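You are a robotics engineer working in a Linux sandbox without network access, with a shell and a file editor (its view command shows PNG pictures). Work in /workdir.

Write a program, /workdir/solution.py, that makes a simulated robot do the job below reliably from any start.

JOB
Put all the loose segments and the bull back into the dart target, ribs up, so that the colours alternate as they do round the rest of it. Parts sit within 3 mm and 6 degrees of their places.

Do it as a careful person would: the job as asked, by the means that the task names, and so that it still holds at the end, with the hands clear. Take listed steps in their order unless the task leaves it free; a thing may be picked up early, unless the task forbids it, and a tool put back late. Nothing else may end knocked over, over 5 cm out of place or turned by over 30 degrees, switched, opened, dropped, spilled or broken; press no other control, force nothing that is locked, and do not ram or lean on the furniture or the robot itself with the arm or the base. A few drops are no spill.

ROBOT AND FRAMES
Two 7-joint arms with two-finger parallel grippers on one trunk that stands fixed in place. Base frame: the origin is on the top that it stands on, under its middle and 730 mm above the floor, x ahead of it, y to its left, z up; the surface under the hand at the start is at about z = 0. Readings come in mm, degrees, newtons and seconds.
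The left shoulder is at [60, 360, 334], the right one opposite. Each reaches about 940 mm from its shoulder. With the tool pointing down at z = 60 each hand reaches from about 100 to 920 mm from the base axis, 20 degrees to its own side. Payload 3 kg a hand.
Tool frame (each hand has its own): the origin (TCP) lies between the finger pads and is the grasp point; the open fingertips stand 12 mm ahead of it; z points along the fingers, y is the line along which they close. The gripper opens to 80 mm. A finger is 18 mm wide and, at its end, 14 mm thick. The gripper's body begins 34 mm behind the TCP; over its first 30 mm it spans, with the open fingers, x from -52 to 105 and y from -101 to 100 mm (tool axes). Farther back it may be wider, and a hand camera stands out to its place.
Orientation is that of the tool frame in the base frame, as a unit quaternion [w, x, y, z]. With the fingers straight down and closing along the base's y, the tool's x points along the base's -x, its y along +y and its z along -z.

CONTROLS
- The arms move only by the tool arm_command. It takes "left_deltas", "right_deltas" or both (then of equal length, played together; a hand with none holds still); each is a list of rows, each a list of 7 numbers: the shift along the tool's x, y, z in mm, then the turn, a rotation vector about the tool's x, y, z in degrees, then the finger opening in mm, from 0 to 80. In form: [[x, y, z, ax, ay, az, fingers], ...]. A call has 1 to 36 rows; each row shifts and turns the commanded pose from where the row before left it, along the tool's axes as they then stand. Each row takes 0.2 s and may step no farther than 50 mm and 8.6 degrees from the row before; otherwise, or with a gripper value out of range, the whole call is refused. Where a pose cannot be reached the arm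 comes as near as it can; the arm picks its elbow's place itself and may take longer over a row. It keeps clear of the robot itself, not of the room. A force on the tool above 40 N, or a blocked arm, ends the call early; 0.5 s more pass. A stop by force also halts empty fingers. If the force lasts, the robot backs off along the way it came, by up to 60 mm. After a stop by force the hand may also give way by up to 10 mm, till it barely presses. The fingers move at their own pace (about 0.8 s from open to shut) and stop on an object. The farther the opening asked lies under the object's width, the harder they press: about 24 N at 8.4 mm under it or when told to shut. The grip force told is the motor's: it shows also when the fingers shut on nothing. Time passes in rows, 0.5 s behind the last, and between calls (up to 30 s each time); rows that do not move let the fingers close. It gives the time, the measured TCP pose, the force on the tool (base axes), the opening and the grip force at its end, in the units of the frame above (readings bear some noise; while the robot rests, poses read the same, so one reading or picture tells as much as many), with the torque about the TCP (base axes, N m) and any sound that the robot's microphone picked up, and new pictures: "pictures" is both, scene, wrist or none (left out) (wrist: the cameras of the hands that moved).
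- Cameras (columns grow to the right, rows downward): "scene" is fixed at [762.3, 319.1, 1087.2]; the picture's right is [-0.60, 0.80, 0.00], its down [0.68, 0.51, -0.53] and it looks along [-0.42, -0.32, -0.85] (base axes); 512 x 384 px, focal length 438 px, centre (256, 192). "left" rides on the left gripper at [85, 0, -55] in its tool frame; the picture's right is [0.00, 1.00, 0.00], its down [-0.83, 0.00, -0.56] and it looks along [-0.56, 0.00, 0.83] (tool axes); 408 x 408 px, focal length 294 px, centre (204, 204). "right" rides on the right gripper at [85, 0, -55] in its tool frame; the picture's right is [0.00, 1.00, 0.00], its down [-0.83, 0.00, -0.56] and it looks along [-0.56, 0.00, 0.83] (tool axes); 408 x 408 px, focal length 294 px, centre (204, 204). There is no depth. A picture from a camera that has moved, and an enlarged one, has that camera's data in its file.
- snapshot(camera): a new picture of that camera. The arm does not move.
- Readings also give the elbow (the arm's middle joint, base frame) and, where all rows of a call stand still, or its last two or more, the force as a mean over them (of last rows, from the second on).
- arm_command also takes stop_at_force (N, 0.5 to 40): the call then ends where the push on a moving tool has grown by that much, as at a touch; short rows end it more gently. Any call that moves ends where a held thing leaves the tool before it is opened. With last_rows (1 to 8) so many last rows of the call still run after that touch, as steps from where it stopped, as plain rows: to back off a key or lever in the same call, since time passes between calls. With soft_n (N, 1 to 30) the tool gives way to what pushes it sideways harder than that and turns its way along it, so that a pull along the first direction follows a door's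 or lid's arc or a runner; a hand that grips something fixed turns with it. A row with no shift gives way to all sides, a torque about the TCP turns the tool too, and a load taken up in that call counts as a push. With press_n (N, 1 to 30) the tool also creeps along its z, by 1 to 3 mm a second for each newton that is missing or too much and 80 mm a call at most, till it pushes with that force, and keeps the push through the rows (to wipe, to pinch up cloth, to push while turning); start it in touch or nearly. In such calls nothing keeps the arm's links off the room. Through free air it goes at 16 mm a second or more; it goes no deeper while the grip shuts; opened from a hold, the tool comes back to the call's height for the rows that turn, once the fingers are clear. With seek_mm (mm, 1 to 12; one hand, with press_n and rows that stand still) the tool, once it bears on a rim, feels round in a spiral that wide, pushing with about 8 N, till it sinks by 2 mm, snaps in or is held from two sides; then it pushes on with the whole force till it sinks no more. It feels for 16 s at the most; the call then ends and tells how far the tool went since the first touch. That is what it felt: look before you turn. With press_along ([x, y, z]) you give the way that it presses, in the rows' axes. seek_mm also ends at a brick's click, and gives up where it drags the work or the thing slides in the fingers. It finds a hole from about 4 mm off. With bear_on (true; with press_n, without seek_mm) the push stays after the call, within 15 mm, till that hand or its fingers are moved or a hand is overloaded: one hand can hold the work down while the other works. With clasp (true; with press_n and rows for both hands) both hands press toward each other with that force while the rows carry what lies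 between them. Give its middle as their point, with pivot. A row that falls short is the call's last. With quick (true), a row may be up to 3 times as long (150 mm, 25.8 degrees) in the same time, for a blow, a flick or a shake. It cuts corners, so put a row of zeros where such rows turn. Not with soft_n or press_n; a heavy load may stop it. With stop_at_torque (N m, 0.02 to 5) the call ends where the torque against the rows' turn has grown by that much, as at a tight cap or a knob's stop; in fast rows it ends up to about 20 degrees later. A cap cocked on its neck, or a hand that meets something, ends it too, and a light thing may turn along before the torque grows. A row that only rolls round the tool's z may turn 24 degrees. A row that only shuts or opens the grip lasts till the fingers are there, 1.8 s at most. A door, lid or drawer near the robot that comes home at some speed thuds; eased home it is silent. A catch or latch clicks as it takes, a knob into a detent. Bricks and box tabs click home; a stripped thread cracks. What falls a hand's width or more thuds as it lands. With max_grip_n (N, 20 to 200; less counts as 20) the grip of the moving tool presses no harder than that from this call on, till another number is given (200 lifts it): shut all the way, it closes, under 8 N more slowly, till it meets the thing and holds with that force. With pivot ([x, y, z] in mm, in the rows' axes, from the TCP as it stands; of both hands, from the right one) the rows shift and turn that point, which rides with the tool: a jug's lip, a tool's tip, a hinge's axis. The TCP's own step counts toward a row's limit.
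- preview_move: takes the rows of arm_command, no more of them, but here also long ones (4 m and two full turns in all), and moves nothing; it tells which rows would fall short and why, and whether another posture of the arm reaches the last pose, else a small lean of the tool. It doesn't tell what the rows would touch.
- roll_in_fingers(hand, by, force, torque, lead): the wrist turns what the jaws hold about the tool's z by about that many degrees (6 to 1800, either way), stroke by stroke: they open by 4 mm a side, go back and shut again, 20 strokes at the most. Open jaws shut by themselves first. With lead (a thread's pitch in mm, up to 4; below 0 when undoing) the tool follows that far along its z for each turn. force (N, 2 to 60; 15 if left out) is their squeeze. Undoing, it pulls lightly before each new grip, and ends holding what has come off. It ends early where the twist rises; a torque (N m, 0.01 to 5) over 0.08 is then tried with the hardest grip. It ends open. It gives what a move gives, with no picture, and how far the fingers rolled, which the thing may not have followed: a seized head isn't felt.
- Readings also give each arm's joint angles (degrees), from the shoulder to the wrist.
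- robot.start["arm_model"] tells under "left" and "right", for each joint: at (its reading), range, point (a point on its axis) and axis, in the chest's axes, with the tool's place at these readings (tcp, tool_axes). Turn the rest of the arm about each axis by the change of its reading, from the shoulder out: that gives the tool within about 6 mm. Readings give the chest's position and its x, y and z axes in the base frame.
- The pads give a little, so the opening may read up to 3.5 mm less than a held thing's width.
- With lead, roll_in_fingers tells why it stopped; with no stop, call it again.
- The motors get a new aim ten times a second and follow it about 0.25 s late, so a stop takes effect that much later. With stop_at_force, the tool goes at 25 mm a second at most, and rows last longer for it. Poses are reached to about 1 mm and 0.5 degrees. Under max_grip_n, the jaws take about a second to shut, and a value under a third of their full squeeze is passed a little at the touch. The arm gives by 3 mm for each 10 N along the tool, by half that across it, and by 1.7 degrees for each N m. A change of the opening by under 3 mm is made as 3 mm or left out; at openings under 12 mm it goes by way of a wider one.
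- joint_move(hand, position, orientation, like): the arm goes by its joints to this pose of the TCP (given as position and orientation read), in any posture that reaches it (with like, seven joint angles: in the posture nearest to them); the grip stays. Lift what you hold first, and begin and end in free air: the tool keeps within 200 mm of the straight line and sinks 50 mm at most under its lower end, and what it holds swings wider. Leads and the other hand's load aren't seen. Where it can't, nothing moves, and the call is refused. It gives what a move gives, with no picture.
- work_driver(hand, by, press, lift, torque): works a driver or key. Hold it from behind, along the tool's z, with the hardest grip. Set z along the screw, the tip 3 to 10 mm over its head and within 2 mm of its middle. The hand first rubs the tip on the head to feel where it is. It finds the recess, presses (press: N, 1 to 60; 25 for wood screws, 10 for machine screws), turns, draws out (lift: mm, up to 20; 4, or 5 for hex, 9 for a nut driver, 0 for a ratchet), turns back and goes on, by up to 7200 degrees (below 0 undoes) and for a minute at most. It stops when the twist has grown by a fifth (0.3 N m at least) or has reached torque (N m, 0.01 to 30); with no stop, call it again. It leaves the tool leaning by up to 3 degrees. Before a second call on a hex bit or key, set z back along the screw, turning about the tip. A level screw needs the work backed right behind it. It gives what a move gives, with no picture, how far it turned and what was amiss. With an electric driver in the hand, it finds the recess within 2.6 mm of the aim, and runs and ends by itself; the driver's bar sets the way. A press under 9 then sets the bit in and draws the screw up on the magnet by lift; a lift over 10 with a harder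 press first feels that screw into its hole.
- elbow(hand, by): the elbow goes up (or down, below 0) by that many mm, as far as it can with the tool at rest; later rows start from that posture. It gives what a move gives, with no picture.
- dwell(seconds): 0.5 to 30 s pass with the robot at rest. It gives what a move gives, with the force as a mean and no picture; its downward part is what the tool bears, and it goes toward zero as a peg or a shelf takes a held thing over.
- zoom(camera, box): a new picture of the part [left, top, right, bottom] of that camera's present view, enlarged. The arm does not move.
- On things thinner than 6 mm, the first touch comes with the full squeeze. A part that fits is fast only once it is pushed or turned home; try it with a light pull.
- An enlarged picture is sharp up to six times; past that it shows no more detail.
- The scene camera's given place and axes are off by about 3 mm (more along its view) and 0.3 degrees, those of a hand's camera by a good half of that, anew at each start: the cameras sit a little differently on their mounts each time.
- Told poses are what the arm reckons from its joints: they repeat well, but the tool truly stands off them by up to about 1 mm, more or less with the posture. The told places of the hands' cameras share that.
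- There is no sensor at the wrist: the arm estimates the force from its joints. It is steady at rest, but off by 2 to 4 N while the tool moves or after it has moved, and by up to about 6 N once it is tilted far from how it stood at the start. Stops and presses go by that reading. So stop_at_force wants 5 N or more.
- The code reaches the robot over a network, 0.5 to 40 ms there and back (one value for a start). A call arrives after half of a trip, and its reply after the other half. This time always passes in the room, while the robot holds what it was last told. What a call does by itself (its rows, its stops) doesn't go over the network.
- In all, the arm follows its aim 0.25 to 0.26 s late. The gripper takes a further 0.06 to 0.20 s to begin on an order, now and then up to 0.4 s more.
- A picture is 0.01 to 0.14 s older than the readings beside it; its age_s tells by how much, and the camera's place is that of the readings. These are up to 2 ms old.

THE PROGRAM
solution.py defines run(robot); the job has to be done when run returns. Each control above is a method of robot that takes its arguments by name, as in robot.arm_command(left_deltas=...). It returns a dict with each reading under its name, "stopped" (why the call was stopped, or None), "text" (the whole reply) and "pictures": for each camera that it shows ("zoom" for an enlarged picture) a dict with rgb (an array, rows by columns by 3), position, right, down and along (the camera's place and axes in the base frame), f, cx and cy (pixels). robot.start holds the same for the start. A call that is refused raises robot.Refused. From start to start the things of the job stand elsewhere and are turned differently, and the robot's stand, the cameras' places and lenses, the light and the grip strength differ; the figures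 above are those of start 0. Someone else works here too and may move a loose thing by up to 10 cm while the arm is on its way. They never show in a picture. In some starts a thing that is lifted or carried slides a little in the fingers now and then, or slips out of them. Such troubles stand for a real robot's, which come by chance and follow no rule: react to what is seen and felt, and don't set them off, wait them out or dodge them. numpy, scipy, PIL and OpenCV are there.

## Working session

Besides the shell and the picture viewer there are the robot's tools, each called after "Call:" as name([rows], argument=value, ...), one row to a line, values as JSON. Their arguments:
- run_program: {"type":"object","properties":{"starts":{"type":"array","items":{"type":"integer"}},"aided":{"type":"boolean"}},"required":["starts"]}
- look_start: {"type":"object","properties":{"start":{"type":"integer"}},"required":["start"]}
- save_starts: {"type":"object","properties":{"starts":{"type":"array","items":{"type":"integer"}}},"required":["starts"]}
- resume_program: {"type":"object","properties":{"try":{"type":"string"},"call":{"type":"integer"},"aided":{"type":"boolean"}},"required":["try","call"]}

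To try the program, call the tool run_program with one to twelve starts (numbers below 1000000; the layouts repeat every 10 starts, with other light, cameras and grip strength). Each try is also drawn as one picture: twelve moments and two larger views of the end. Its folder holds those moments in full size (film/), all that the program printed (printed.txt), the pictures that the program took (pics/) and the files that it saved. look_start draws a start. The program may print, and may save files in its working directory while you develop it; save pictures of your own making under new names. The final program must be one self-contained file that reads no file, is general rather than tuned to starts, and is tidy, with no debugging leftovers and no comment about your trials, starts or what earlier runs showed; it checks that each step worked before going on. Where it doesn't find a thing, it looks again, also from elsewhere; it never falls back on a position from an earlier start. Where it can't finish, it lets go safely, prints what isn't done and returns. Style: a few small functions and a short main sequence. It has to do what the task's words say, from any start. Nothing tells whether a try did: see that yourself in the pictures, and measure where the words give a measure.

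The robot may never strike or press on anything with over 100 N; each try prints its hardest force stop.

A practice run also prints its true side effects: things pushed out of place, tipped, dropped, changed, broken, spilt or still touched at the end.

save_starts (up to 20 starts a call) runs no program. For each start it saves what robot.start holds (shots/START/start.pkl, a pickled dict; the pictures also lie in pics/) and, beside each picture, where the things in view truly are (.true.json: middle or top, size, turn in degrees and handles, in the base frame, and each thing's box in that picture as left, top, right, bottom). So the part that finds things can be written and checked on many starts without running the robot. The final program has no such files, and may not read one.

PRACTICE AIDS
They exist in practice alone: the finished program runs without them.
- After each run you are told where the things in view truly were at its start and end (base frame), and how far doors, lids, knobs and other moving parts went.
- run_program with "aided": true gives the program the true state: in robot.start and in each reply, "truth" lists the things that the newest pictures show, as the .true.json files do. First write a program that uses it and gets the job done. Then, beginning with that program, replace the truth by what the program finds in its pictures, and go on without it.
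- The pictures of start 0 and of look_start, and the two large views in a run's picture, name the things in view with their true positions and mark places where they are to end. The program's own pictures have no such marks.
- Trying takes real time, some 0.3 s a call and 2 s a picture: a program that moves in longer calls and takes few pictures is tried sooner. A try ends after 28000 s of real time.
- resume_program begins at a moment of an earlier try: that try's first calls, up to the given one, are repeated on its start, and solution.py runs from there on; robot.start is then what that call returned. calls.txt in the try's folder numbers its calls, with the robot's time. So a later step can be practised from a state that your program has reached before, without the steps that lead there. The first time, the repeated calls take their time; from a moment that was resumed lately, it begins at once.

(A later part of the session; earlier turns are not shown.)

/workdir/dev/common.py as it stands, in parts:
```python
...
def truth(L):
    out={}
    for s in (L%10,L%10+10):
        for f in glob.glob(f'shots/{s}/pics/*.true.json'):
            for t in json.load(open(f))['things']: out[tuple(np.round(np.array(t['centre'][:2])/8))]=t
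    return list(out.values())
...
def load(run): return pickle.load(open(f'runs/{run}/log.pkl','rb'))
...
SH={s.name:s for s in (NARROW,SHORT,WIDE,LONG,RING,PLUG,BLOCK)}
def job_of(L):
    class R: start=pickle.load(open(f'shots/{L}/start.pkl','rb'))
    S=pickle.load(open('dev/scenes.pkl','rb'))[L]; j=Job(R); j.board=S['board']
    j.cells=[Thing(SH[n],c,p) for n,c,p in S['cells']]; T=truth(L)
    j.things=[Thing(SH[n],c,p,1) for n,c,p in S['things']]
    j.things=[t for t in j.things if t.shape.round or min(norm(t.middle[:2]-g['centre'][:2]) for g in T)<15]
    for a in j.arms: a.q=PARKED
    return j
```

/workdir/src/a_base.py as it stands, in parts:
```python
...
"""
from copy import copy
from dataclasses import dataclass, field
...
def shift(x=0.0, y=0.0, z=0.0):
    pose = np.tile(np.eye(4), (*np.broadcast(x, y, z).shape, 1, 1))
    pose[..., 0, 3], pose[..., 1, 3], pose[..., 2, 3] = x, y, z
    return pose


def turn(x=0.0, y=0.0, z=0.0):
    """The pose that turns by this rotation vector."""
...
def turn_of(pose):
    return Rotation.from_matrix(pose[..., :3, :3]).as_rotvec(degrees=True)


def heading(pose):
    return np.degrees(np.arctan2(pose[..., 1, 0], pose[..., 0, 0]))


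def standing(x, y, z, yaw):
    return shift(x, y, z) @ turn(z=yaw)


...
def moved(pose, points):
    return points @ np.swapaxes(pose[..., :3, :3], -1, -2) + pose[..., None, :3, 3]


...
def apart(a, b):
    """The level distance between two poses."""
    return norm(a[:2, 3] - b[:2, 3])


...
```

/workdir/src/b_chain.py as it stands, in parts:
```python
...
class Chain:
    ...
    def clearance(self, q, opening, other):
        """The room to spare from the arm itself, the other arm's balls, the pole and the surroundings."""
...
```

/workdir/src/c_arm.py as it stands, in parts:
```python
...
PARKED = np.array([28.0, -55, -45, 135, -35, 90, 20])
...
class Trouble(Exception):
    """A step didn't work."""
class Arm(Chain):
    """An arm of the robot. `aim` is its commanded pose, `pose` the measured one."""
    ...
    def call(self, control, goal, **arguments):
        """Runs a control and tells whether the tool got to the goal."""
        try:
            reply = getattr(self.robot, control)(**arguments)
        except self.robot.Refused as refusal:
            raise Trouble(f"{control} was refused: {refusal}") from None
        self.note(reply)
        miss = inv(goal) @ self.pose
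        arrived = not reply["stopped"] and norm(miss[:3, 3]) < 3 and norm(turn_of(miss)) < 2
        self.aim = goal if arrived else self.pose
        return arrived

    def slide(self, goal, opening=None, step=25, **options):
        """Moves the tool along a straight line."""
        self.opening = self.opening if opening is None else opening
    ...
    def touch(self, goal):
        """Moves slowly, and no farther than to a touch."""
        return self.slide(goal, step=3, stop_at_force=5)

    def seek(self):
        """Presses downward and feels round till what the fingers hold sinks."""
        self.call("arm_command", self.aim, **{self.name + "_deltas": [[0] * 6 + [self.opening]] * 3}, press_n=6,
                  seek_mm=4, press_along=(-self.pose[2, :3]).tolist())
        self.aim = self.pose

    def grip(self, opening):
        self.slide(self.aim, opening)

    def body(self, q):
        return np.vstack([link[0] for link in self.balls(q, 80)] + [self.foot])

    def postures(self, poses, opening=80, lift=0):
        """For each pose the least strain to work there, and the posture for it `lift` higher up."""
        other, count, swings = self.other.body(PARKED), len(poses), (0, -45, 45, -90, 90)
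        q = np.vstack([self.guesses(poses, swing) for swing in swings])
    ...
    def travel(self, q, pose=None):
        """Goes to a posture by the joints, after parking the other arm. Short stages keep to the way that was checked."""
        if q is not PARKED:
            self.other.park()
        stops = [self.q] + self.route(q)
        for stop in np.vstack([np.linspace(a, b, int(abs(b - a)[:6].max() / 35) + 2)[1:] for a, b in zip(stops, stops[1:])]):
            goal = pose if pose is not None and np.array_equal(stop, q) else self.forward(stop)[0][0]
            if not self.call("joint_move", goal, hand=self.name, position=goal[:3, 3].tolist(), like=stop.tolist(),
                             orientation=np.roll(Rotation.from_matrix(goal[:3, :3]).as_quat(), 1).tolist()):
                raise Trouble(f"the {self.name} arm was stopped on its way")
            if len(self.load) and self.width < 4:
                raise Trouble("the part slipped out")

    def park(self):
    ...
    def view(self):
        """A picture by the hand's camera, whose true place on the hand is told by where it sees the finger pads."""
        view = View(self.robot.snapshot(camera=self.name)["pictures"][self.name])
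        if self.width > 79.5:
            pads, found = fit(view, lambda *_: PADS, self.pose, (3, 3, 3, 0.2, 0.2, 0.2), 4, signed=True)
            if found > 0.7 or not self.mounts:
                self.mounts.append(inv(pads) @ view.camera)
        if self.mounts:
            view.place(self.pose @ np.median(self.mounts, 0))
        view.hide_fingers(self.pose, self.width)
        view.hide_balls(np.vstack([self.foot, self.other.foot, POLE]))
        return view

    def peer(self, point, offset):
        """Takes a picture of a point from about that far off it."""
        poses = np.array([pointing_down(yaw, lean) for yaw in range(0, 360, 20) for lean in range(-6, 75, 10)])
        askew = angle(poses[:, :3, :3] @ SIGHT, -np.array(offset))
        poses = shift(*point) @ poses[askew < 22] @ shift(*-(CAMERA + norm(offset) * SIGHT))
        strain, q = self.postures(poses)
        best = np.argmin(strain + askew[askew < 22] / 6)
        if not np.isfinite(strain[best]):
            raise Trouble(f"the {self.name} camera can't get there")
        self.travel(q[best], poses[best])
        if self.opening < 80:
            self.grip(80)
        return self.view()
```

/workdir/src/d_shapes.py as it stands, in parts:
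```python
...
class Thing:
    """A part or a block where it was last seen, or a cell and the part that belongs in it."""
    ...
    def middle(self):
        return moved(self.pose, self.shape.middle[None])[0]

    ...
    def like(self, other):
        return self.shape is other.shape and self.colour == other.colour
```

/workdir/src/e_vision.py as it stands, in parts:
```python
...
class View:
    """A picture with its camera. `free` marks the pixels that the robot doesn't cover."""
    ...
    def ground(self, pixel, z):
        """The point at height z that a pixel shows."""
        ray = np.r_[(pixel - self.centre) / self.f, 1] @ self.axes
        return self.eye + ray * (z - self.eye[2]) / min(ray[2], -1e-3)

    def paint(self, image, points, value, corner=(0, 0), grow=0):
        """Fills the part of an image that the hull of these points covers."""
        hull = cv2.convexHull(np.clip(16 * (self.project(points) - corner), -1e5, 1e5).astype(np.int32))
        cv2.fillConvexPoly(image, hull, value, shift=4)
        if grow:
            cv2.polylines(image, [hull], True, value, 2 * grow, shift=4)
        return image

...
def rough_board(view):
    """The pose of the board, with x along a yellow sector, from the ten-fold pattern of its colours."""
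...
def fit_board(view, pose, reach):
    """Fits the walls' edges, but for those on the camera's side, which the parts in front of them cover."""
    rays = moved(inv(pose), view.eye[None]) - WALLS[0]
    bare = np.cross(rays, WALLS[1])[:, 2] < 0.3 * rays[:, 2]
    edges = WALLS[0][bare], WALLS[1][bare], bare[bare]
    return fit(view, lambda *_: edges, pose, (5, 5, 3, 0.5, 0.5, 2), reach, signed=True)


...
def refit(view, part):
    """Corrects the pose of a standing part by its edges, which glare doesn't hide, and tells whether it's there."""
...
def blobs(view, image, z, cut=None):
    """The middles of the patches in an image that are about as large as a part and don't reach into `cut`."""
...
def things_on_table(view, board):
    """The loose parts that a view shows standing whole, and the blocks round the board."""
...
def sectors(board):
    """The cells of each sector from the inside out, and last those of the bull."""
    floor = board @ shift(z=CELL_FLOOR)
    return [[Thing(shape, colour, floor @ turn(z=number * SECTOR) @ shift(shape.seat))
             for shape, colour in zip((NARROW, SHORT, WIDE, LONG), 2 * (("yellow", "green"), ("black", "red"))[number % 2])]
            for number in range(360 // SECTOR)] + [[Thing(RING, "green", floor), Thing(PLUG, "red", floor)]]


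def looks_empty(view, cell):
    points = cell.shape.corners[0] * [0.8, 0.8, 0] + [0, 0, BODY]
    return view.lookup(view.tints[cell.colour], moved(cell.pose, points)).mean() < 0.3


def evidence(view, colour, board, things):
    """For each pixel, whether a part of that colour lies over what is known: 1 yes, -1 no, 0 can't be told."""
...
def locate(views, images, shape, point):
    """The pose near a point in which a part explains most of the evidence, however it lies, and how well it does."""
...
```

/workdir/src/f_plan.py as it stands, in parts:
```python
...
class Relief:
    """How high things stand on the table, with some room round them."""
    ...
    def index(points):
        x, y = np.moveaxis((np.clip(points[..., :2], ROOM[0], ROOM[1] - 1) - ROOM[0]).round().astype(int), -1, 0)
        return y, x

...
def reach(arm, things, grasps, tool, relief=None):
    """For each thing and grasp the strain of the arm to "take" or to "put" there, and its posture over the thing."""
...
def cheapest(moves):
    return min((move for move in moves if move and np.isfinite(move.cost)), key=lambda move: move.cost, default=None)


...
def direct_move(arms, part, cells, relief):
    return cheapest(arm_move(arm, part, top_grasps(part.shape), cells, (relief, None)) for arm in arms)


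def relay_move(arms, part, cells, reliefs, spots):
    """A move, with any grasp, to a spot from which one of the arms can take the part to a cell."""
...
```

```bash
cd /workdir; python - <<'E'
p='src/c_arm.py'; s=open(p).read()
s=s.replace('''        self.aim = goal if arrived else self.pose
        return arrived
''','''        self.aim = goal if arrived else self.pose
        if len(self.load) and self.width < 4:
            raise Trouble("the part slipped out")
        return arrived
''')
s=s.replace('''                raise Trouble(f"the {self.name} arm was stopped on its way")
            if len(self.load) and self.width < 4:
                raise Trouble("the part slipped out")
''','''                raise Trouble(f"the {self.name} arm was stopped on its way")
''')
s=s.replace('''    def grip(self, opening):
        self.slide(self.aim, opening)
''','''    def grip(self, opening):
        if opening != self.opening:
            self.slide(self.aim, opening)

    def release(self, rise):
        self.load = self.load[:0]
        self.grip(min(80, max(self.width + 7, 14)))
        self.slide(shift(z=rise) @ self.pose)
''')
s=s.replace('''        if self.opening < 80:
            self.grip(80)
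''','''        self.grip(80)
''')
open(p,'w').write(s)
E
cat > src/g_job.py <<'E'
# ---------------------------------------------------------------- the job

LOOKOUTS = np.array([(x, side * y, 0) for side in (1, -1) for x, y in ((150, 580), (460, 540), (460, 170), (150, 150))])
ALL_ROUND = ((0, 0, 200), (120, 0, 150), (0, 120, 150), (-120, 0, 150), (0, -120, 150))
ORDER = (WIDE, NARROW, LONG, RING, SHORT, PLUG)     # large cells are filled first, so that nothing can fall into them


class Job:
    """What is known of the board, its cells and the loose things, and the steps that fill the cells."""

    def __init__(self, robot):
        self.robot, self.arms = robot, (Arm(robot, "left"), Arm(robot, "right"))
        self.arms[0].other, self.arms[1].other = self.arms[::-1]
        self.board, self.last = None, None
        self.cells, self.filled, self.fixed, self.things, self.spots = [], [], [], [], []

    def park(self):
        for arm in sorted(self.arms, key=lambda arm: abs(arm.pose[1, 3])):
            arm.park()

    def known(self, but=None):
        return [thing for thing in self.fixed + self.filled + self.things if thing is not but]

    # ---- finding things

    def peer(self, point, offset):
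        """A picture of a point by whichever arm gets there, or None."""
        for arm in self.arms[::1 if point[1] > 0 else -1]:
            with suppress(Trouble):
                return arm.peer(point, offset)
        return None

    def find_board(self):
        guess = rough_board(View(self.robot.snapshot(camera="scene")["pictures"]["scene"]))[0]
        for point in [guess[:3, 3], *LOOKOUTS]:
            for _ in range(2):
                view = self.peer(point, (0, 0, 470))
                pose, strength = rough_board(view) if view else (None, 0)
                if strength < 1500:
                    break
                if apart(pose, shift(*point)) < 30:
                    pose, found = fit_board(view, pose, 4)
                    if found > 0.3:
                        self.board = standing(*pose[:2, 3], 0, heading(pose))
                        return self.read_board(view)
                point = pose[:3, 3]
        raise Trouble("the target wasn't found")

    def read_board(self, view):
        """An empty cell looks black, so a black one is taken to be empty along with the coloured ones of its sector."""
        for sector in sectors(self.board):
            bare = all(looks_empty(view, cell) for cell in sector if cell.colour in ("red", "green"))
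            for cell in sector:
                empty = bare and (cell.colour == "black" or looks_empty(view, cell))
                (self.cells if empty else self.fixed).append(cell)
        self.observe(view)

    def observe(self, view):
        """Adds what a view shows on the table to what is known; of two sightings the clearer one counts."""
        for seen in things_on_table(view, self.board) if view else []:
            known = [thing for thing in self.things if thing.colour == seen.colour and norm(thing.middle - seen.middle) < 22]
            if not known:
                self.things.append(seen)
            elif seen.score > known[0].score:
                known[0].shape, known[0].pose, known[0].score = seen.shape, seen.pose, seen.score

    def missing(self):
        """The parts that empty cells need and that aren't among the known things."""
        return [Thing(cell.shape, cell.colour, cell.pose) for index, cell in enumerate(self.cells)
                if sum(map(cell.like, self.cells[:index + 1])) > sum(map(cell.like, self.things))]

    def survey(self):
        for x, y in ((0, 0), (70, 90), (70, -90)):
            for point in LOOKOUTS + [x, y, 0] if self.missing() else []:
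                self.observe(self.peer(point, (x, y, 430)))

    def inspect(self, part, point):
        """Looks at a place from all round. If the part is there, it's added to the known things."""
        views = [view for view in (self.peer(point, offset) for offset in ALL_ROUND) if view]
        images = [evidence(view, part.colour, self.board, self.known()) for view in views]
        pose, score = locate(views, images, part.shape, point) if len(views) > 1 else (None, 0)
        if score < 0.35:
            return False
        part.pose, part.score = pose, np.inf
        x, y, z = part.middle - [0, 0, part.shape.middle[2]]
        if z < 4 and (abs(pose[2, 2]) if part.shape.round else pose[2, 2]) > 0.95:
            part.pose = standing(x, y, 0, heading(pose)) @ shift(*-part.shape.middle[:2])
        self.things.append(part)
        return True

    def search(self, part):
        """Looks for a part, however it lies: first near where it was, then everywhere."""
        self.things, last, tried = [thing for thing in self.things if thing is not part], np.r_[part.middle[:2], 22], []
        for point in [last, self.board[:3, 3], *LOOKOUTS]:
            view = self.peer(point, (0, 0, 330 if point is last else 450))
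            pixels = blobs(view, evidence(view, part.colour, self.board, self.known()), 22) if view else []
            leads = sorted((view.ground(pixel, 22) for pixel in pixels), key=lambda lead: norm(lead - point))
            for lead in [lead for lead in leads if norm(lead - point) < 130][:1] + [last] if point is last else leads[:3]:
                if all(norm(lead - other) > 35 for other in tried):
                    tried.append(lead)
                    if self.inspect(part, lead):
                        return
        print(f"the {part.colour} {part.shape.name} wasn't found")

    def check_board(self):
        view = self.peer(self.board[:3, 3], (0, 0, 430))
        for cell in [cell for cell in self.filled if view and cell.colour != "black" and looks_empty(view, cell)]:
            self.filled.remove(cell)
            self.cells.append(cell)

    # ---- choosing the next move

    def plan(self, part):
        turns = range(0, 360, 45) if part.shape.round else [0]
        cells = [Thing(cell.shape, cell.colour, cell.pose @ turn(z=yaw)) for cell in self.cells if cell.like(part) for yaw in turns]
        reliefs = Relief(self.board, self.known()), Relief(self.board, self.known(but=part))
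        move = direct_move(self.arms, part, cells, reliefs[0]) if part.stands else None
        if move and move.cost < FAIR:
            return move
        spots = [spot for spot in self.spots + [part.middle[:2]] if norm(spot - self.board[:2, 3]) > RIM + 50
                 and all(norm(spot - thing.middle[:2]) > 65 for thing in self.known(but=part))]
        return cheapest([move, relay_move(self.arms, part, cells, reliefs, spots)])

    def next_move(self):
        """Stays with the part in hand. Awkward ones are put off, since the others may make room for them."""
        parts = [thing for thing in self.things if any(map(thing.like, self.cells)) and len(thing.failed) < 12]
        for part in 2 * sorted(parts, key=lambda part: (part is not self.last, part.put_off, ORDER.index(part.shape),
                                                        -norm(part.middle - [0, np.clip(part.middle[1], -360, 360), 0]))):
            move = self.plan(part)
            if move and (move.cost < FAIR or part.put_off or not part.stands):
                self.last = part
                return move
            part.put_off += 1
        return None

    # ---- the steps of a move

    def approach(self, move):
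        """Brings the hand over the part, looks at it, and tells whether the move still suits it."""
        arm, part, grasp, planned = move.arm, move.part, move.grasp, move.part.pose
        arm.grip(80 if arm.clearance(move.postures[0], 80, arm.other.body(PARKED))[0] > 0 else grasp.opening)
        arm.travel(move.postures[0], UP @ planned @ grasp.take)
        if part.stands and not refit(arm.view(), part) and np.isfinite(part.score):
            self.search(part)
            return False
        strain = reach(arm, [part], [grasp], "take", Relief(self.board, self.known()))[0]
        return norm(turn_of(inv(planned) @ part.pose)) < 15 and np.isfinite(strain).all()

    def pick(self, move):
        arm, part, grasp = move.arm, move.part, move.grasp
        goal = part.pose @ grasp.take
        if not arm.slide(UP @ goal, grasp.opening):
            raise Trouble("the hand doesn't get over the part")
        arm.touch(goal)
        if norm(arm.pose[:3, 3] - goal[:3, 3]) > 4:
            raise Trouble("the fingers don't get down to the part")
        arm.grip(0)
        if not max(4, grasp.width - 12) < arm.width < grasp.width + 6:
            raise Trouble("the fingers don't hold the part")
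        if not part.stands and not arm.touch(shift(z=9) @ arm.aim):
            raise Trouble("what the fingers hold doesn't come loose")
        arm.load = moved(inv(grasp.hold), np.vstack(part.shape.corners))
        self.things.remove(part)
        self.spots += [part.middle[:2]] * part.stands
        if not arm.slide(UP @ goal):
            raise Trouble("the part wasn't lifted")

    def in_hand(self, arm, view, shape, held):
        """The pose of the held part in the tool's frame."""
        pose, found = fit(view, shape.edges, arm.pose @ held, (0.7, 0.7, 0.5, 0.5, 0.5, 1), 1.5)
        if found < 0.2:
            raise Trouble("the part isn't seen in the fingers")
        return inv(arm.pose) @ pose

    def insert(self, move):
        arm, shape = move.arm, move.part.shape
        held = self.in_hand(arm, arm.view(), shape, inv(move.grasp.hold))
        arm.travel(move.postures[1], UP @ move.goal.pose @ move.grasp.put)
        for _ in range(3):
            view = arm.view()
            self.in_hand(arm, view, shape, held)
            for corners in shape.corners:
                view.paint(view.free, moved(arm.pose @ held, corners), 0, grow=5)
            board, found = fit_board(view, self.board, 6)
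            goal = board @ inv(self.board) @ move.goal.pose @ inv(held)
            if found < 0.25 or not arm.slide(shift(z=30) @ goal):
                raise Trouble("the part can't be set over its cell")
            arm.touch(goal)
            if 2 < arm.pose[2, 3] - goal[2, 3] < BODY + 3:
                arm.seek()
            if arm.pose[2, 3] - goal[2, 3] < 4:
                return
            arm.slide(shift(z=goal[2, 3] + LIFT - arm.pose[2, 3]) @ arm.pose)
        raise Trouble("the part doesn't go into its cell")

    def tamp(self, move):
        """Lets go of a part in its cell and presses on it with shut fingers, to feel whether it's home."""
        arm, home = move.arm, (move.goal.pose @ move.grasp.put)[2, 3] + 9
        move.part.pose = move.goal.pose
        arm.release(18)
        arm.grip(0)
        arm.touch(shift(z=home - 6 - arm.pose[2, 3]) @ arm.pose)
        if abs(arm.pose[2, 3] - home) > 2.2:
            raise Trouble("the part isn't home")
        arm.slide(shift(z=LIFT - 9) @ arm.pose)
        cell = next(cell for cell in self.cells if cell.like(move.part) and apart(cell.pose, move.goal.pose) < 1)
        self.cells.remove(cell)
        self.filled.append(cell)

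    def set_down(self, move):
        arm, part, goal = move.arm, move.part, move.goal.pose @ move.grasp.put
        arm.travel(move.postures[1], UP @ goal)
        arm.touch(shift(z=-3) @ goal)
        if norm(arm.pose[:3, 3] - goal[:3, 3]) > 15:
            raise Trouble("the part doesn't get down to the table")
        arm.release(LIFT)
        stood, part.pose, part.score = part.stands, move.goal.pose, 0
        self.things.append(part)
        if not stood:
            self.search(part)

    def recover(self, move):
        """Takes a part that is still held back to where it lay, frees the hand, and looks where the part is now."""
        arm, part = move.arm, move.part
        with suppress(Trouble):
            if len(arm.load) and arm.width > 4:
                arm.slide(shift(z=max(0, LIFT - moved(arm.pose, arm.load)[:, 2].min())) @ arm.pose)
                arm.travel(move.postures[0], UP @ part.pose @ move.grasp.take)
        with suppress(Trouble):
            if len(arm.load) and arm.width > 4:
                arm.touch(shift(z=-3 - moved(arm.pose, arm.load)[:, 2].min()) @ arm.pose)
        if len(arm.load):
            part.pose = arm.pose @ inv(move.grasp.hold)
        arm.release(np.clip(110 - arm.pose[2, 3], 0, 80))
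        self.search(part)

    def fill_cells(self):
        for _ in range(120):
            move = self.next_move()
            if not move:
                return
            axes = (move.part.pose @ move.grasp.take)[:3, :3]
            try:
                if self.approach(move):
                    self.pick(move)
                    if apart(move.goal.pose, self.board) > RIM:
                        self.set_down(move)
                    else:
                        self.insert(move)
                        self.tamp(move)
            except Trouble as trouble:
                print(f"{move.part}: {trouble}")
                move.part.failed.append(axes)
                self.recover(move)


def run(robot):
    job = Job(robot)
    try:
        job.park()
        job.find_board()
        job.survey()
        for _ in range(3):
            job.fill_cells()
            job.check_board()
            if not job.cells:
                break
            for part in job.missing():
                job.search(part)
        job.park()
    except Trouble as trouble:
        print(trouble)
    for cell in job.cells:
        print("not done:", cell)
E
sed -i 's/^from copy import copy/from contextlib import suppress\nfrom copy import copy/' src/a_base.py
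python - <<'E'
s=open('/workdir/dev/common.py').read()
s=s.replace("j.cells=[Thing(SH[n],c,p) for n,c,p in S['cells']]; T=truth(L)","A=sum(sectors(j.board),[]); j.cells=[c for c in A if any(n==c.shape.name and apart(p,c.pose)<2 for n,_,p in S['cells'])]; j.fixed=[c for c in A if c not in j.cells]; T=truth(L)")
open('/workdir/dev/common.py','w').write(s)
E
cat > dev/plan.py <<'E'
exec(open('dev/common.py').read())
def desc(m):
    t=m.part.pose@m.grasp.take; u=m.goal.pose@m.grasp.put; ln=lambda t:round(np.degrees(np.arcsin(t[2,0])))
    return f'{m.part} {m.arm.name[0]} y{heading(t)-heading(m.part.pose):.0f} l{-ln(t)}>{-ln(u)} z{t[2,3]:.0f} w{m.grasp.width:.0f}/{m.grasp.opening:.0f} c{m.grasp.cost:.0f}/{m.cost:.0f}'
for L in map(int,sys.argv[1:]):
    j=job_of(L); t0=time.time(); out=[]
    for _ in range(60):
        m=j.next_move()
        if not m: break
        relay=apart(m.goal.pose,j.board)>RIM
        if m.cost>11: out.append(desc(m)+'R'*int(relay))
        j.spots.append(m.part.middle[:2])
        if relay: m.part.pose=m.goal.pose
        else: j.things.remove(m.part); c=[c for c in j.cells if c.like(m.part) and apart(c.pose,m.goal.pose)<1][0]; j.cells.remove(c); j.filled.append(c)
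    print(L,'moves',_,'%.0fs'%(time.time()-t0),'LEFT',[f'{t} {heading(t.pose):.0f}' for t in j.things if t.shape is not BLOCK],'\n    ',out,flush=True)
E
export OMP_NUM_THREADS=1 OPENBLAS_NUM_THREADS=1; python dev/plan.py 6 1 2 3 4 > /tmp/p1 2>&1 & python dev/plan.py 5 0 7 8 9 > /tmp/p2 2>&1; wait; cat /tmp/p1 /tmp/p2
```

```text
6 moves 20 54s LEFT ['red short ring segment at 176, -341 166'] 
     []
1 moves 25 77s LEFT [] 
     ['yellow wide segment at 20, 108 r y-75 l-39>-39 z17 w55/67 c6/12R', 'red long ring segment at 95, -478 r y75 l-50>-50 z17 w18/30 c6/14R']
2 moves 23 51s LEFT [] 
     []
3 moves 22 47s LEFT [] 
     ['red long ring segment at 206, -510 r y90 l-50>-50 z17 w15/27 c5/11R', 'red short ring segment at 204, -410 l y15 l33>33 z32 w21/33 c6/13R']
4 moves 23 58s LEFT [] 
     []
5 moves 26 103s LEFT [] 
     ['green long ring segment at 184, 390 r y-90 l33>33 z32 w8/20 c5/13R', 'red short ring segment at 119, 10 l y105 l-39>-39 z32 w11/23 c6/12R']
0 moves 21 34s LEFT [] 
     ['red short ring segment at 143, -474 r y270 l-64>-64 z30 w8/20 c6/12R']
7 moves 25 64s LEFT [] 
     ['red long ring segment at 186, -583 r y90 l-39>-39 z17 w15/27 c4/12R', 'red short ring segment at 130, -485 r y180 l-50>-50 z17 w35/47 c5/13R']
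8 moves 23 71s LEFT [] 
     ['red long ring segment at 145, -448 r y75 l-50>-50 z17 w18/30 c6/13R']
9 moves 23 40s LEFT [] 
     []
```

```bash
cd /workdir && ls && cat build.sh && wc -l src/*.py dev/*.py && cat src/a_base.py src/b_chain.py src/c_arm.py
```

```text
build.sh
dev
lib0.py
lib1.py
mont.py
montage.py
pics
runs
shots
solution.py
src
start0
#!/bin/bash
cd /workdir; if [ "$1" = final ]; then cat src/*.py > solution.py; else cat src/*.py dev/debug.py > solution.py; fi; python -c "import ast;ast.parse(open('/workdir/solution.py').read())"; wc -l solution.py
    75 src/a_base.py
   118 src/b_chain.py
   172 src/c_arm.py
   155 src/d_shapes.py
   302 src/e_vision.py
   169 src/f_plan.py
   274 src/g_job.py
    26 dev/boardfit.py
    58 dev/boardfit2.py
    30 dev/coarse.py
    33 dev/common.py
    23 dev/crops.py
    48 dev/debug.py
    20 dev/footfit.py
    80 dev/kin.py
    16 dev/overlay.py
    15 dev/pads.py
    21 dev/pads2.py
    15 dev/plan.py
    21 dev/pole.py
    21 dev/pole2.py
     9 dev/probe.py
    41 dev/reach.py
    47 dev/reach2.py
    17 dev/scenes.py
    73 dev/shape.py
    13 dev/show.py
    24 dev/survey.py
     9 dev/t.py
    17 dev/tight.py
  1942 total
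"""Puts the loose segments and the bull back into the dart target.

Lengths are in mm and angles in degrees. A pose is a 4 x 4 matrix, in the base frame unless said otherwise.
"""
from contextlib import suppress
from copy import copy
from dataclasses import dataclass, field

import cv2
import numpy as np
from numpy.linalg import inv, norm
from scipy.ndimage import map_coordinates
from scipy.signal import fftconvolve
from scipy.spatial.transform import Rotation


# ---------------------------------------------------------------- poses

def shift(x=0.0, y=0.0, z=0.0):
    pose = np.tile(np.eye(4), (*np.broadcast(x, y, z).shape, 1, 1))
    pose[..., 0, 3], pose[..., 1, 3], pose[..., 2, 3] = x, y, z
    return pose


def turn(x=0.0, y=0.0, z=0.0):
    """The pose that turns by this rotation vector."""
    vectors = np.stack(np.broadcast_arrays(x, y, z), -1).astype(float)
    pose = shift(0 * vectors[..., 0])
    turns = Rotation.from_rotvec(vectors.reshape(-1, 3), degrees=True)
    pose[..., :3, :3] = turns.as_matrix().reshape(*vectors.shape, 3)
    return pose


def turn_of(pose):
    return Rotation.from_matrix(pose[..., :3, :3]).as_rotvec(degrees=True)


def heading(pose):
    return np.degrees(np.arctan2(pose[..., 1, 0], pose[..., 0, 0]))


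def standing(x, y, z, yaw):
    return shift(x, y, z) @ turn(z=yaw)


def pointing_down(yaw, lean):
    """A tool that points down, with its camera toward yaw, and leans its fingers that way."""
    return turn(z=yaw) @ turn(x=180) @ turn(y=lean)


def moved(pose, points):
    return points @ np.swapaxes(pose[..., :3, :3], -1, -2) + pose[..., None, :3, 3]


def unit(vectors):
    return vectors / (norm(vectors, axis=-1, keepdims=True) + 1e-12)


def angle(a, b):
    return np.degrees(np.arccos(np.clip((unit(a) * unit(b)).sum(-1), -1, 1)))


def apart(a, b):
    """The level distance between two poses."""
    return norm(a[:2, 3] - b[:2, 3])


def gap(a, b):
    """The least distance between two sets of balls (x, y, z, radius)."""
    b = np.swapaxes(b, -1, -2)
    p, q = a[..., :3], b[..., :3, :]
    squares = (p * p).sum(-1, keepdims=True) + (q * q).sum(-2, keepdims=True) - 2 * p @ q
    return (np.sqrt(abs(squares)) - a[..., 3:] - b[..., 3:, :]).min((-1, -2))


# ---------------------------------------------------------------- the robot's shape

# Balls (x, y, z, radius) round a hand in the tool's frame, round the left arm's foot, and round the pole between the arms.
HAND = np.array([(0, y, z, 29) for y in (-75, -38, 0, 38, 75) for z in (-60, -88)] + [(0, y, -50, 17) for y in (-84, 84)]
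                + [(x, y, z, 4) for x, z in ((-48, -49), (-48, -72), (101, -66), (101, -85)) for y in (-11, 11)]
                + [(80, 0, -70, 18), (50, 0, -75, 14), (-32, 0, -60, 18)]
                + [(0, y, -125, 28) for y in (-68, 68)] + [(0, 0, -z, 48) for z in (120, 160, 200, 245)], float)
FOOT = np.array([(x, -6, z, 62) for x in (4.5, -65) for z in range(15, 150, 26)]
                + [(0, 0, z, 57) for z in (185, 230, 280, 334)], float)
POLE = np.array([(0, 0, 15, 70), (0, 0, 45, 68)] + [(x, 0, 105, 33) for x in (-80, -45, -10, 25, 60)]
                + [(16 - 0.2 * z, 0, z, 23) for z in range(150, 900, 30)], float)
FROM_ARMS, FROM_POLE = 41, 9
ROOM = np.array([(-330, -830), (900, 900)])      # the arms keep between these corners
# Points on the side of the gripper's body and camera that may come near the table, and round the shut fingers.
UNDERSIDE = np.array([(x, y, z) for x in (-24, 24) for y in range(-100, 101, 12) for z in (-36, -62)]
                     + [(x, y, z) for x, z in ((-52, -45), (-52, -70), (45, -62), (60, -62), (75, -56), (88, -52),
                                               (105, -62), (105, -80)) for y in (-14, 0, 14)], float)
FINGERS = np.array([(x, y, z) for x in (-9, 0, 9) for y in (-14, -7, -0.1, 0.1, 7, 14) for z in (12, 0, -12, -24)])
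CAMERA, SIGHT = np.array([85, 0, -55]), unit(np.array([-0.56, 0, 0.83]))


def finger_points(opening):
    return FINGERS + np.multiply.outer(opening, np.sign(FINGERS) * [0, 0.5, 0])


def hand_balls(tools, opening):
    """The balls round the fingertips and the hand at these poses of the tool."""
    opening = np.broadcast_to(opening, len(tools))[:, None, None]
    tips = np.array([(0, -6, 5, 9), (0, 6, 5, 9)]) + opening * [(0, -0.5, 0, 0), (0, 0.5, 0, 0)]
    balls = np.concatenate([tips, np.tile(HAND, (len(tools), 1, 1))], 1)
    return np.concatenate([moved(tools, balls[..., :3]), balls[..., 3:]], 2)


def crowding(room):
    return (np.clip(25 - room, 0, None) / 12) ** 2


class Chain:
    """An arm's kinematics, and its shape as balls. Joint angles come in rows, one for each posture."""

    def __init__(self, start, name):
        model, chest = start["arm_model"][name], np.array(start["chest position"])
        self.at, self.limits = np.array(model["at"]), np.array(model["range"]).T
        self.limits[0, 3] = 30                     # the elbow is straight there
        self.points, self.axes = np.array(model["point"]) + chest, unit(np.array(model["axis"]))
        self.tool = shift(*(model["tcp"] + chest))
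        self.tool[:3, :3] = Rotation.from_matrix(np.transpose(model["tool_axes"])).as_matrix()
        self.shoulder, self.mirror = self.points[0], self.axes[0, 2]
        self.foot = FOOT * [1, np.sign(self.shoulder[1]), 1, 1] + [*self.shoulder[:2], 0, 0]

    def forward(self, q):
        """The tool's poses, and each joint's point and axis."""
        angles = np.radians(np.atleast_2d(q) - self.at)[..., None, None]
        cross = np.cross(np.eye(3), self.axes[:, None])
        steps = np.tile(np.eye(4), (len(angles), 7, 1, 1))
        steps[..., :3, :3] += np.sin(angles) * cross + (1 - np.cos(angles)) * (cross @ cross)
        steps[..., :3, 3:] = (np.eye(3) - steps[..., :3, :3]) @ self.points[..., None]
        for joint in range(1, 7):
            steps[:, joint] = steps[:, joint - 1] @ steps[:, joint]
        axes = (steps[..., :3, :3] @ self.axes[..., None])[..., 0]
        return steps[:, -1] @ self.tool, moved(steps, self.points[:, None])[:, :, 0], axes

    def inverse(self, poses, q):
        """The postures near q that reach the poses, and whether they do."""
        for _ in range(25):
            tool, points, axes = self.forward(q)
            miss = np.c_[(poses - tool)[..., :3, 3] / 300, np.radians(turn_of(poses @ inv(tool)))]
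            rates = np.concatenate([np.cross(axes, tool[:, None, :3, 3] - points) / 300, axes], 2)
            square = np.swapaxes(rates, 1, 2) @ rates + 1e-3 * np.eye(6)
            step = np.degrees(rates @ np.linalg.solve(square, miss[..., None]))[..., 0]
            q = np.clip(q + step / np.maximum(1, abs(step).max(1, keepdims=True) / 25), *self.limits)
            if abs(step).max() < 0.01:
                break
        return q, norm(miss, axis=1) < 0.003

    def guesses(self, poses, swing):
        """Rough postures for the poses, with the elbow swung out by that much."""
        wrist = poses[:, :3, 3] - 240 * poses[:, :3, 2] - self.shoulder
        q = np.tile([0.0, 10, swing, 130, 0, 40, 0], (len(poses), 1))
        q[:, 0] = self.mirror * np.degrees(np.arctan2(wrist[:, 1], wrist[:, 0])) - swing
        tool, _, axes = self.forward(q)
        roll, middle = np.sign(axes[:, 6, 2]) * (heading(poses) - heading(tool)), self.limits[:, 6].mean()
        q[:, 6] = (roll - middle + 180) % 360 - 180 + middle
        return q

    def balls(self, q, opening):
        """The balls round the upper arm, the elbow and forearm, the wrist, and the hand."""
        tool, points, axes = self.forward(q)
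        shoulder, upper, elbow, wrist = np.swapaxes(points[:, 1:5], 0, 1)
        ahead, side = axes[:, 4] * self.mirror, axes[:, 5] * self.mirror
        links = ([(shoulder + k * axes[:, 1], 58) for k in (-72, 72)]
                 + [(shoulder + k * (upper - shoulder), 58) for k in (0.2, 0.4, 0.6)],
                 [(shoulder + 0.8 * (upper - shoulder), 58)] + [(elbow + k * axes[:, 3], 58) for k in (-55, 55)]
                 + [(wrist - back * ahead + out * side, radius) for back, out, radius in
                    ((330, 0, 58), (270, 0, 58), (215, 20, 50), (160, 60, 36), (110, 75, 34), (60, 80, 38))],
                 [(wrist + 78 * side, 52), (wrist, 54)])
        links = [np.stack([np.c_[at, np.full(len(at), radius)] for at, radius in link], 1) for link in links]
        return *links, hand_balls(tool, opening)

    def clearance(self, q, opening, other):
        """The room to spare from the arm itself, the other arm's balls, the pole and the surroundings."""
        upper, fore, wrist, hand = self.balls(q, opening)
        far = np.concatenate([wrist, hand], 1)
        outer = np.concatenate([fore, far], 1)
        whole = np.concatenate([upper, outer], 1)
        inside = np.minimum(whole[..., :2] - ROOM[0], ROOM[1] - whole[..., :2]) - whole[..., 3:]
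        return np.min([gap(whole, other) - FROM_ARMS, gap(outer, self.foot) - FROM_ARMS, gap(whole, POLE) - FROM_POLE,
                       gap(far, upper) - FROM_ARMS, gap(hand[:, :-4], fore) - 10, inside.min((1, 2)),
                       (fore[..., 2] - fore[..., 3]).min(1) - 60, (wrist[..., 2] - wrist[..., 3]).min(1) - 60], 0)

    def strain(self, q, opening, other):
        """How awkward the postures are; infinite where they are of no use."""
        slack = np.minimum(q - self.limits[0], self.limits[1] - q)
        room = self.clearance(q, opening, other)
        strain = crowding(slack).sum(1) + crowding(room) + ((q[:, [2, 4]] / 70) ** 2).sum(1)
        return np.where((slack.min(1) > 5.5) & (room > 0), strain, np.inf)


# ---------------------------------------------------------------- moving an arm

PARKED = np.array([28.0, -55, -45, 135, -35, 90, 20])
OVER_ALL = 46                                      # nothing on the table or the board stands as high as this


class Trouble(Exception):
    """A step didn't work."""


class Arm(Chain):
    """An arm of the robot. `aim` is its commanded pose, `pose` the measured one."""

    def __init__(self, robot, name):
        super().__init__(robot.start, name)
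        self.robot, self.name, self.other = robot, name, None
        self.random = np.random.default_rng(0)
        self.opening, self.load, self.mounts = 80, np.empty((0, 3)), []
        self.note(robot.start)
        self.aim = self.pose

    def note(self, reply):
        self.q, self.width = np.array(reply[self.name + "_joint angles"]), reply[self.name + "_grip_width"]
        self.pose = shift(*reply[self.name + "_position"])
        self.pose[:3, :3] = Rotation.from_quat(np.roll(reply[self.name + "_orientation"], -1)).as_matrix()

    def call(self, control, goal, **arguments):
        """Runs a control and tells whether the tool got to the goal."""
        try:
            reply = getattr(self.robot, control)(**arguments)
        except self.robot.Refused as refusal:
            raise Trouble(f"{control} was refused: {refusal}") from None
        self.note(reply)
        miss = inv(goal) @ self.pose
        arrived = not reply["stopped"] and norm(miss[:3, 3]) < 3 and norm(turn_of(miss)) < 2
        self.aim = goal if arrived else self.pose
        if len(self.load) and self.width < 4:
            raise Trouble("the part slipped out")
        return arrived

    def slide(self, goal, opening=None, step=25, **options):
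        """Moves the tool along a straight line."""
        self.opening = self.opening if opening is None else opening
        way = inv(self.aim) @ goal
        count = min(36, int(max(norm(way[:3, 3]) / step, norm(turn_of(way)) / 6)) + 1)
        poses = [shift(*k * way[:3, 3]) @ turn(*k * turn_of(way)) for k in np.linspace(0, 1, count + 1)]
        steps = inv(poses[:-1]) @ poses[1:]
        rows = np.c_[steps[:, :3, 3], turn_of(steps), np.full(count, self.opening)].tolist()
        return self.call("arm_command", goal, **{self.name + "_deltas": rows}, **options)

    def touch(self, goal):
        """Moves slowly, and no farther than to a touch."""
        return self.slide(goal, step=3, stop_at_force=5)

    def seek(self):
        """Presses downward and feels round till what the fingers hold sinks."""
        self.call("arm_command", self.aim, **{self.name + "_deltas": [[0] * 6 + [self.opening]] * 3}, press_n=6,
                  seek_mm=4, press_along=(-self.pose[2, :3]).tolist())
        self.aim = self.pose

    def grip(self, opening):
        if opening != self.opening:
            self.slide(self.aim, opening)

    def release(self, rise):
        self.load = self.load[:0]
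        self.grip(min(80, max(self.width + 7, 14)))
        self.slide(shift(z=rise) @ self.pose)

    def body(self, q):
        return np.vstack([link[0] for link in self.balls(q, 80)] + [self.foot])

    def postures(self, poses, opening=80, lift=0):
        """For each pose the least strain to work there, and the posture for it `lift` higher up."""
        other, count, swings = self.other.body(PARKED), len(poses), (0, -45, 45, -90, 90)
        q = np.vstack([self.guesses(poses, swing) for swing in swings])
        strain, poses, opening = np.zeros(len(q)), np.tile(poses, (len(swings), 1, 1)), np.resize(opening, len(q))
        for height in sorted({0, lift}):
            alive = np.isfinite(strain)
            if alive.any():
                q[alive], reached = self.inverse(shift(z=height) @ poses[alive], q[alive])
                worst = np.maximum(strain[alive], self.strain(q[alive], opening[alive], other))
                strain[alive] = np.where(reached, worst, np.inf)
        best = strain.reshape(-1, count).argmin(0) * count + np.arange(count)
        return strain[best], q[best]

    def levelled(self, q, ends, shares, rise=0):
        """The postures near q whose tool has the height and lean that lie at these shares between two poses."""
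        tool = self.forward(q)[0]
        wanted = ends[0, 2] + shares[:, None] * (ends[1, 2] - ends[0, 2])
        up = unit(wanted[:, :3])
        turns = unit(np.cross(up, tool[:, 2, :3])) * angle(up, tool[:, 2, :3])[:, None]
        tool[:, :3, :3] = tool[:, :3, :3] @ Rotation.from_rotvec(turns, degrees=True).as_matrix()
        tool[:, 2, 3] = wanted[:, 3] + rise
        return self.inverse(tool, q)[0]

    def leg(self, start, end):
        """Postures that lead from one posture to another without touching anything, or None."""
        ends, other = self.forward([start, end])[0], self.other.body(self.other.q)
        points = np.vstack([UNDERSIDE, finger_points(self.opening), self.load])
        floor = min(OVER_ALL, moved(ends, points)[..., 2].min() - 3)
        least = min(0, self.clearance([start, end], self.opening, other).min() - 1)
        for count in (1, 2, 3, 5):
            shares = np.linspace(0, 1, count + 1)
            stops = self.levelled(start + shares[:, None] * (end - start), ends, shares)
            stops[0], stops[-1] = start, end
            q = np.vstack([np.linspace(a, b, int(abs(b - a).max() / 4) + 3) for a, b in zip(stops, stops[1:])])
            tool = self.forward(q)[0]
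            leaning = angle(tool[:, None, 2, :3], ends[:, 2, :3]).sum(1)
            steady = tool[:, 2, 3].max() < ends[:, 2, 3].max() + 15 and leaning.max() < leaning[0] + 16
            if (moved(tool, points)[..., 2].min() > floor and (steady or not len(self.load))
                    and self.clearance(q, self.opening, other).min() > least):
                return list(stops[1:])
        return None

    def route(self, goal):
        """The direct way to a posture or, failing that, one by way of a posture farther and farther off it."""
        direct, ends = self.leg(self.q, goal), self.forward([self.q, goal])[0]
        if direct:
            return direct
        for spread in np.linspace(8, 60, 120):
            middle = np.clip((self.q + goal) / 2 + self.random.normal(0, spread, (1, 7)), *self.limits)
            middle = self.levelled(middle, ends, np.array([0.5]), self.random.uniform(0, 4 * spread))
            if np.isfinite(self.strain(middle, self.opening, self.other.body(self.other.q))[0]):
                first = self.leg(self.q, middle[0])
                second = first and self.leg(middle[0], goal)
                if second:
                    return first + second
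        raise Trouble(f"the {self.name} arm finds no clear way")

    def travel(self, q, pose=None):
        """Goes to a posture by the joints, after parking the other arm. Short stages keep to the way that was checked."""
        if q is not PARKED:
            self.other.park()
        stops = [self.q] + self.route(q)
        for stop in np.vstack([np.linspace(a, b, int(abs(b - a)[:6].max() / 35) + 2)[1:] for a, b in zip(stops, stops[1:])]):
            goal = pose if pose is not None and np.array_equal(stop, q) else self.forward(stop)[0][0]
            if not self.call("joint_move", goal, hand=self.name, position=goal[:3, 3].tolist(), like=stop.tolist(),
                             orientation=np.roll(Rotation.from_matrix(goal[:3, :3]).as_quat(), 1).tolist()):
                raise Trouble(f"the {self.name} arm was stopped on its way")

    def park(self):
        if abs(self.q - PARKED).max() > 8:
            self.travel(PARKED)

    def view(self):
        """A picture by the hand's camera, whose true place on the hand is told by where it sees the finger pads."""
        view = View(self.robot.snapshot(camera=self.name)["pictures"][self.name])
        if self.width > 79.5:
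            pads, found = fit(view, lambda *_: PADS, self.pose, (3, 3, 3, 0.2, 0.2, 0.2), 4, signed=True)
            if found > 0.7 or not self.mounts:
                self.mounts.append(inv(pads) @ view.camera)
        if self.mounts:
            view.place(self.pose @ np.median(self.mounts, 0))
        view.hide_fingers(self.pose, self.width)
        view.hide_balls(np.vstack([self.foot, self.other.foot, POLE]))
        return view

    def peer(self, point, offset):
        """Takes a picture of a point from about that far off it."""
        poses = np.array([pointing_down(yaw, lean) for yaw in range(0, 360, 20) for lean in range(-6, 75, 10)])
        askew = angle(poses[:, :3, :3] @ SIGHT, -np.array(offset))
        poses = shift(*point) @ poses[askew < 22] @ shift(*-(CAMERA + norm(offset) * SIGHT))
        strain, q = self.postures(poses)
        best = np.argmin(strain + askew[askew < 22] / 6)
        if not np.isfinite(strain[best]):
            raise Trouble(f"the {self.name} camera can't get there")
        self.travel(q[best], poses[best])
        self.grip(80)
        return self.view()
```

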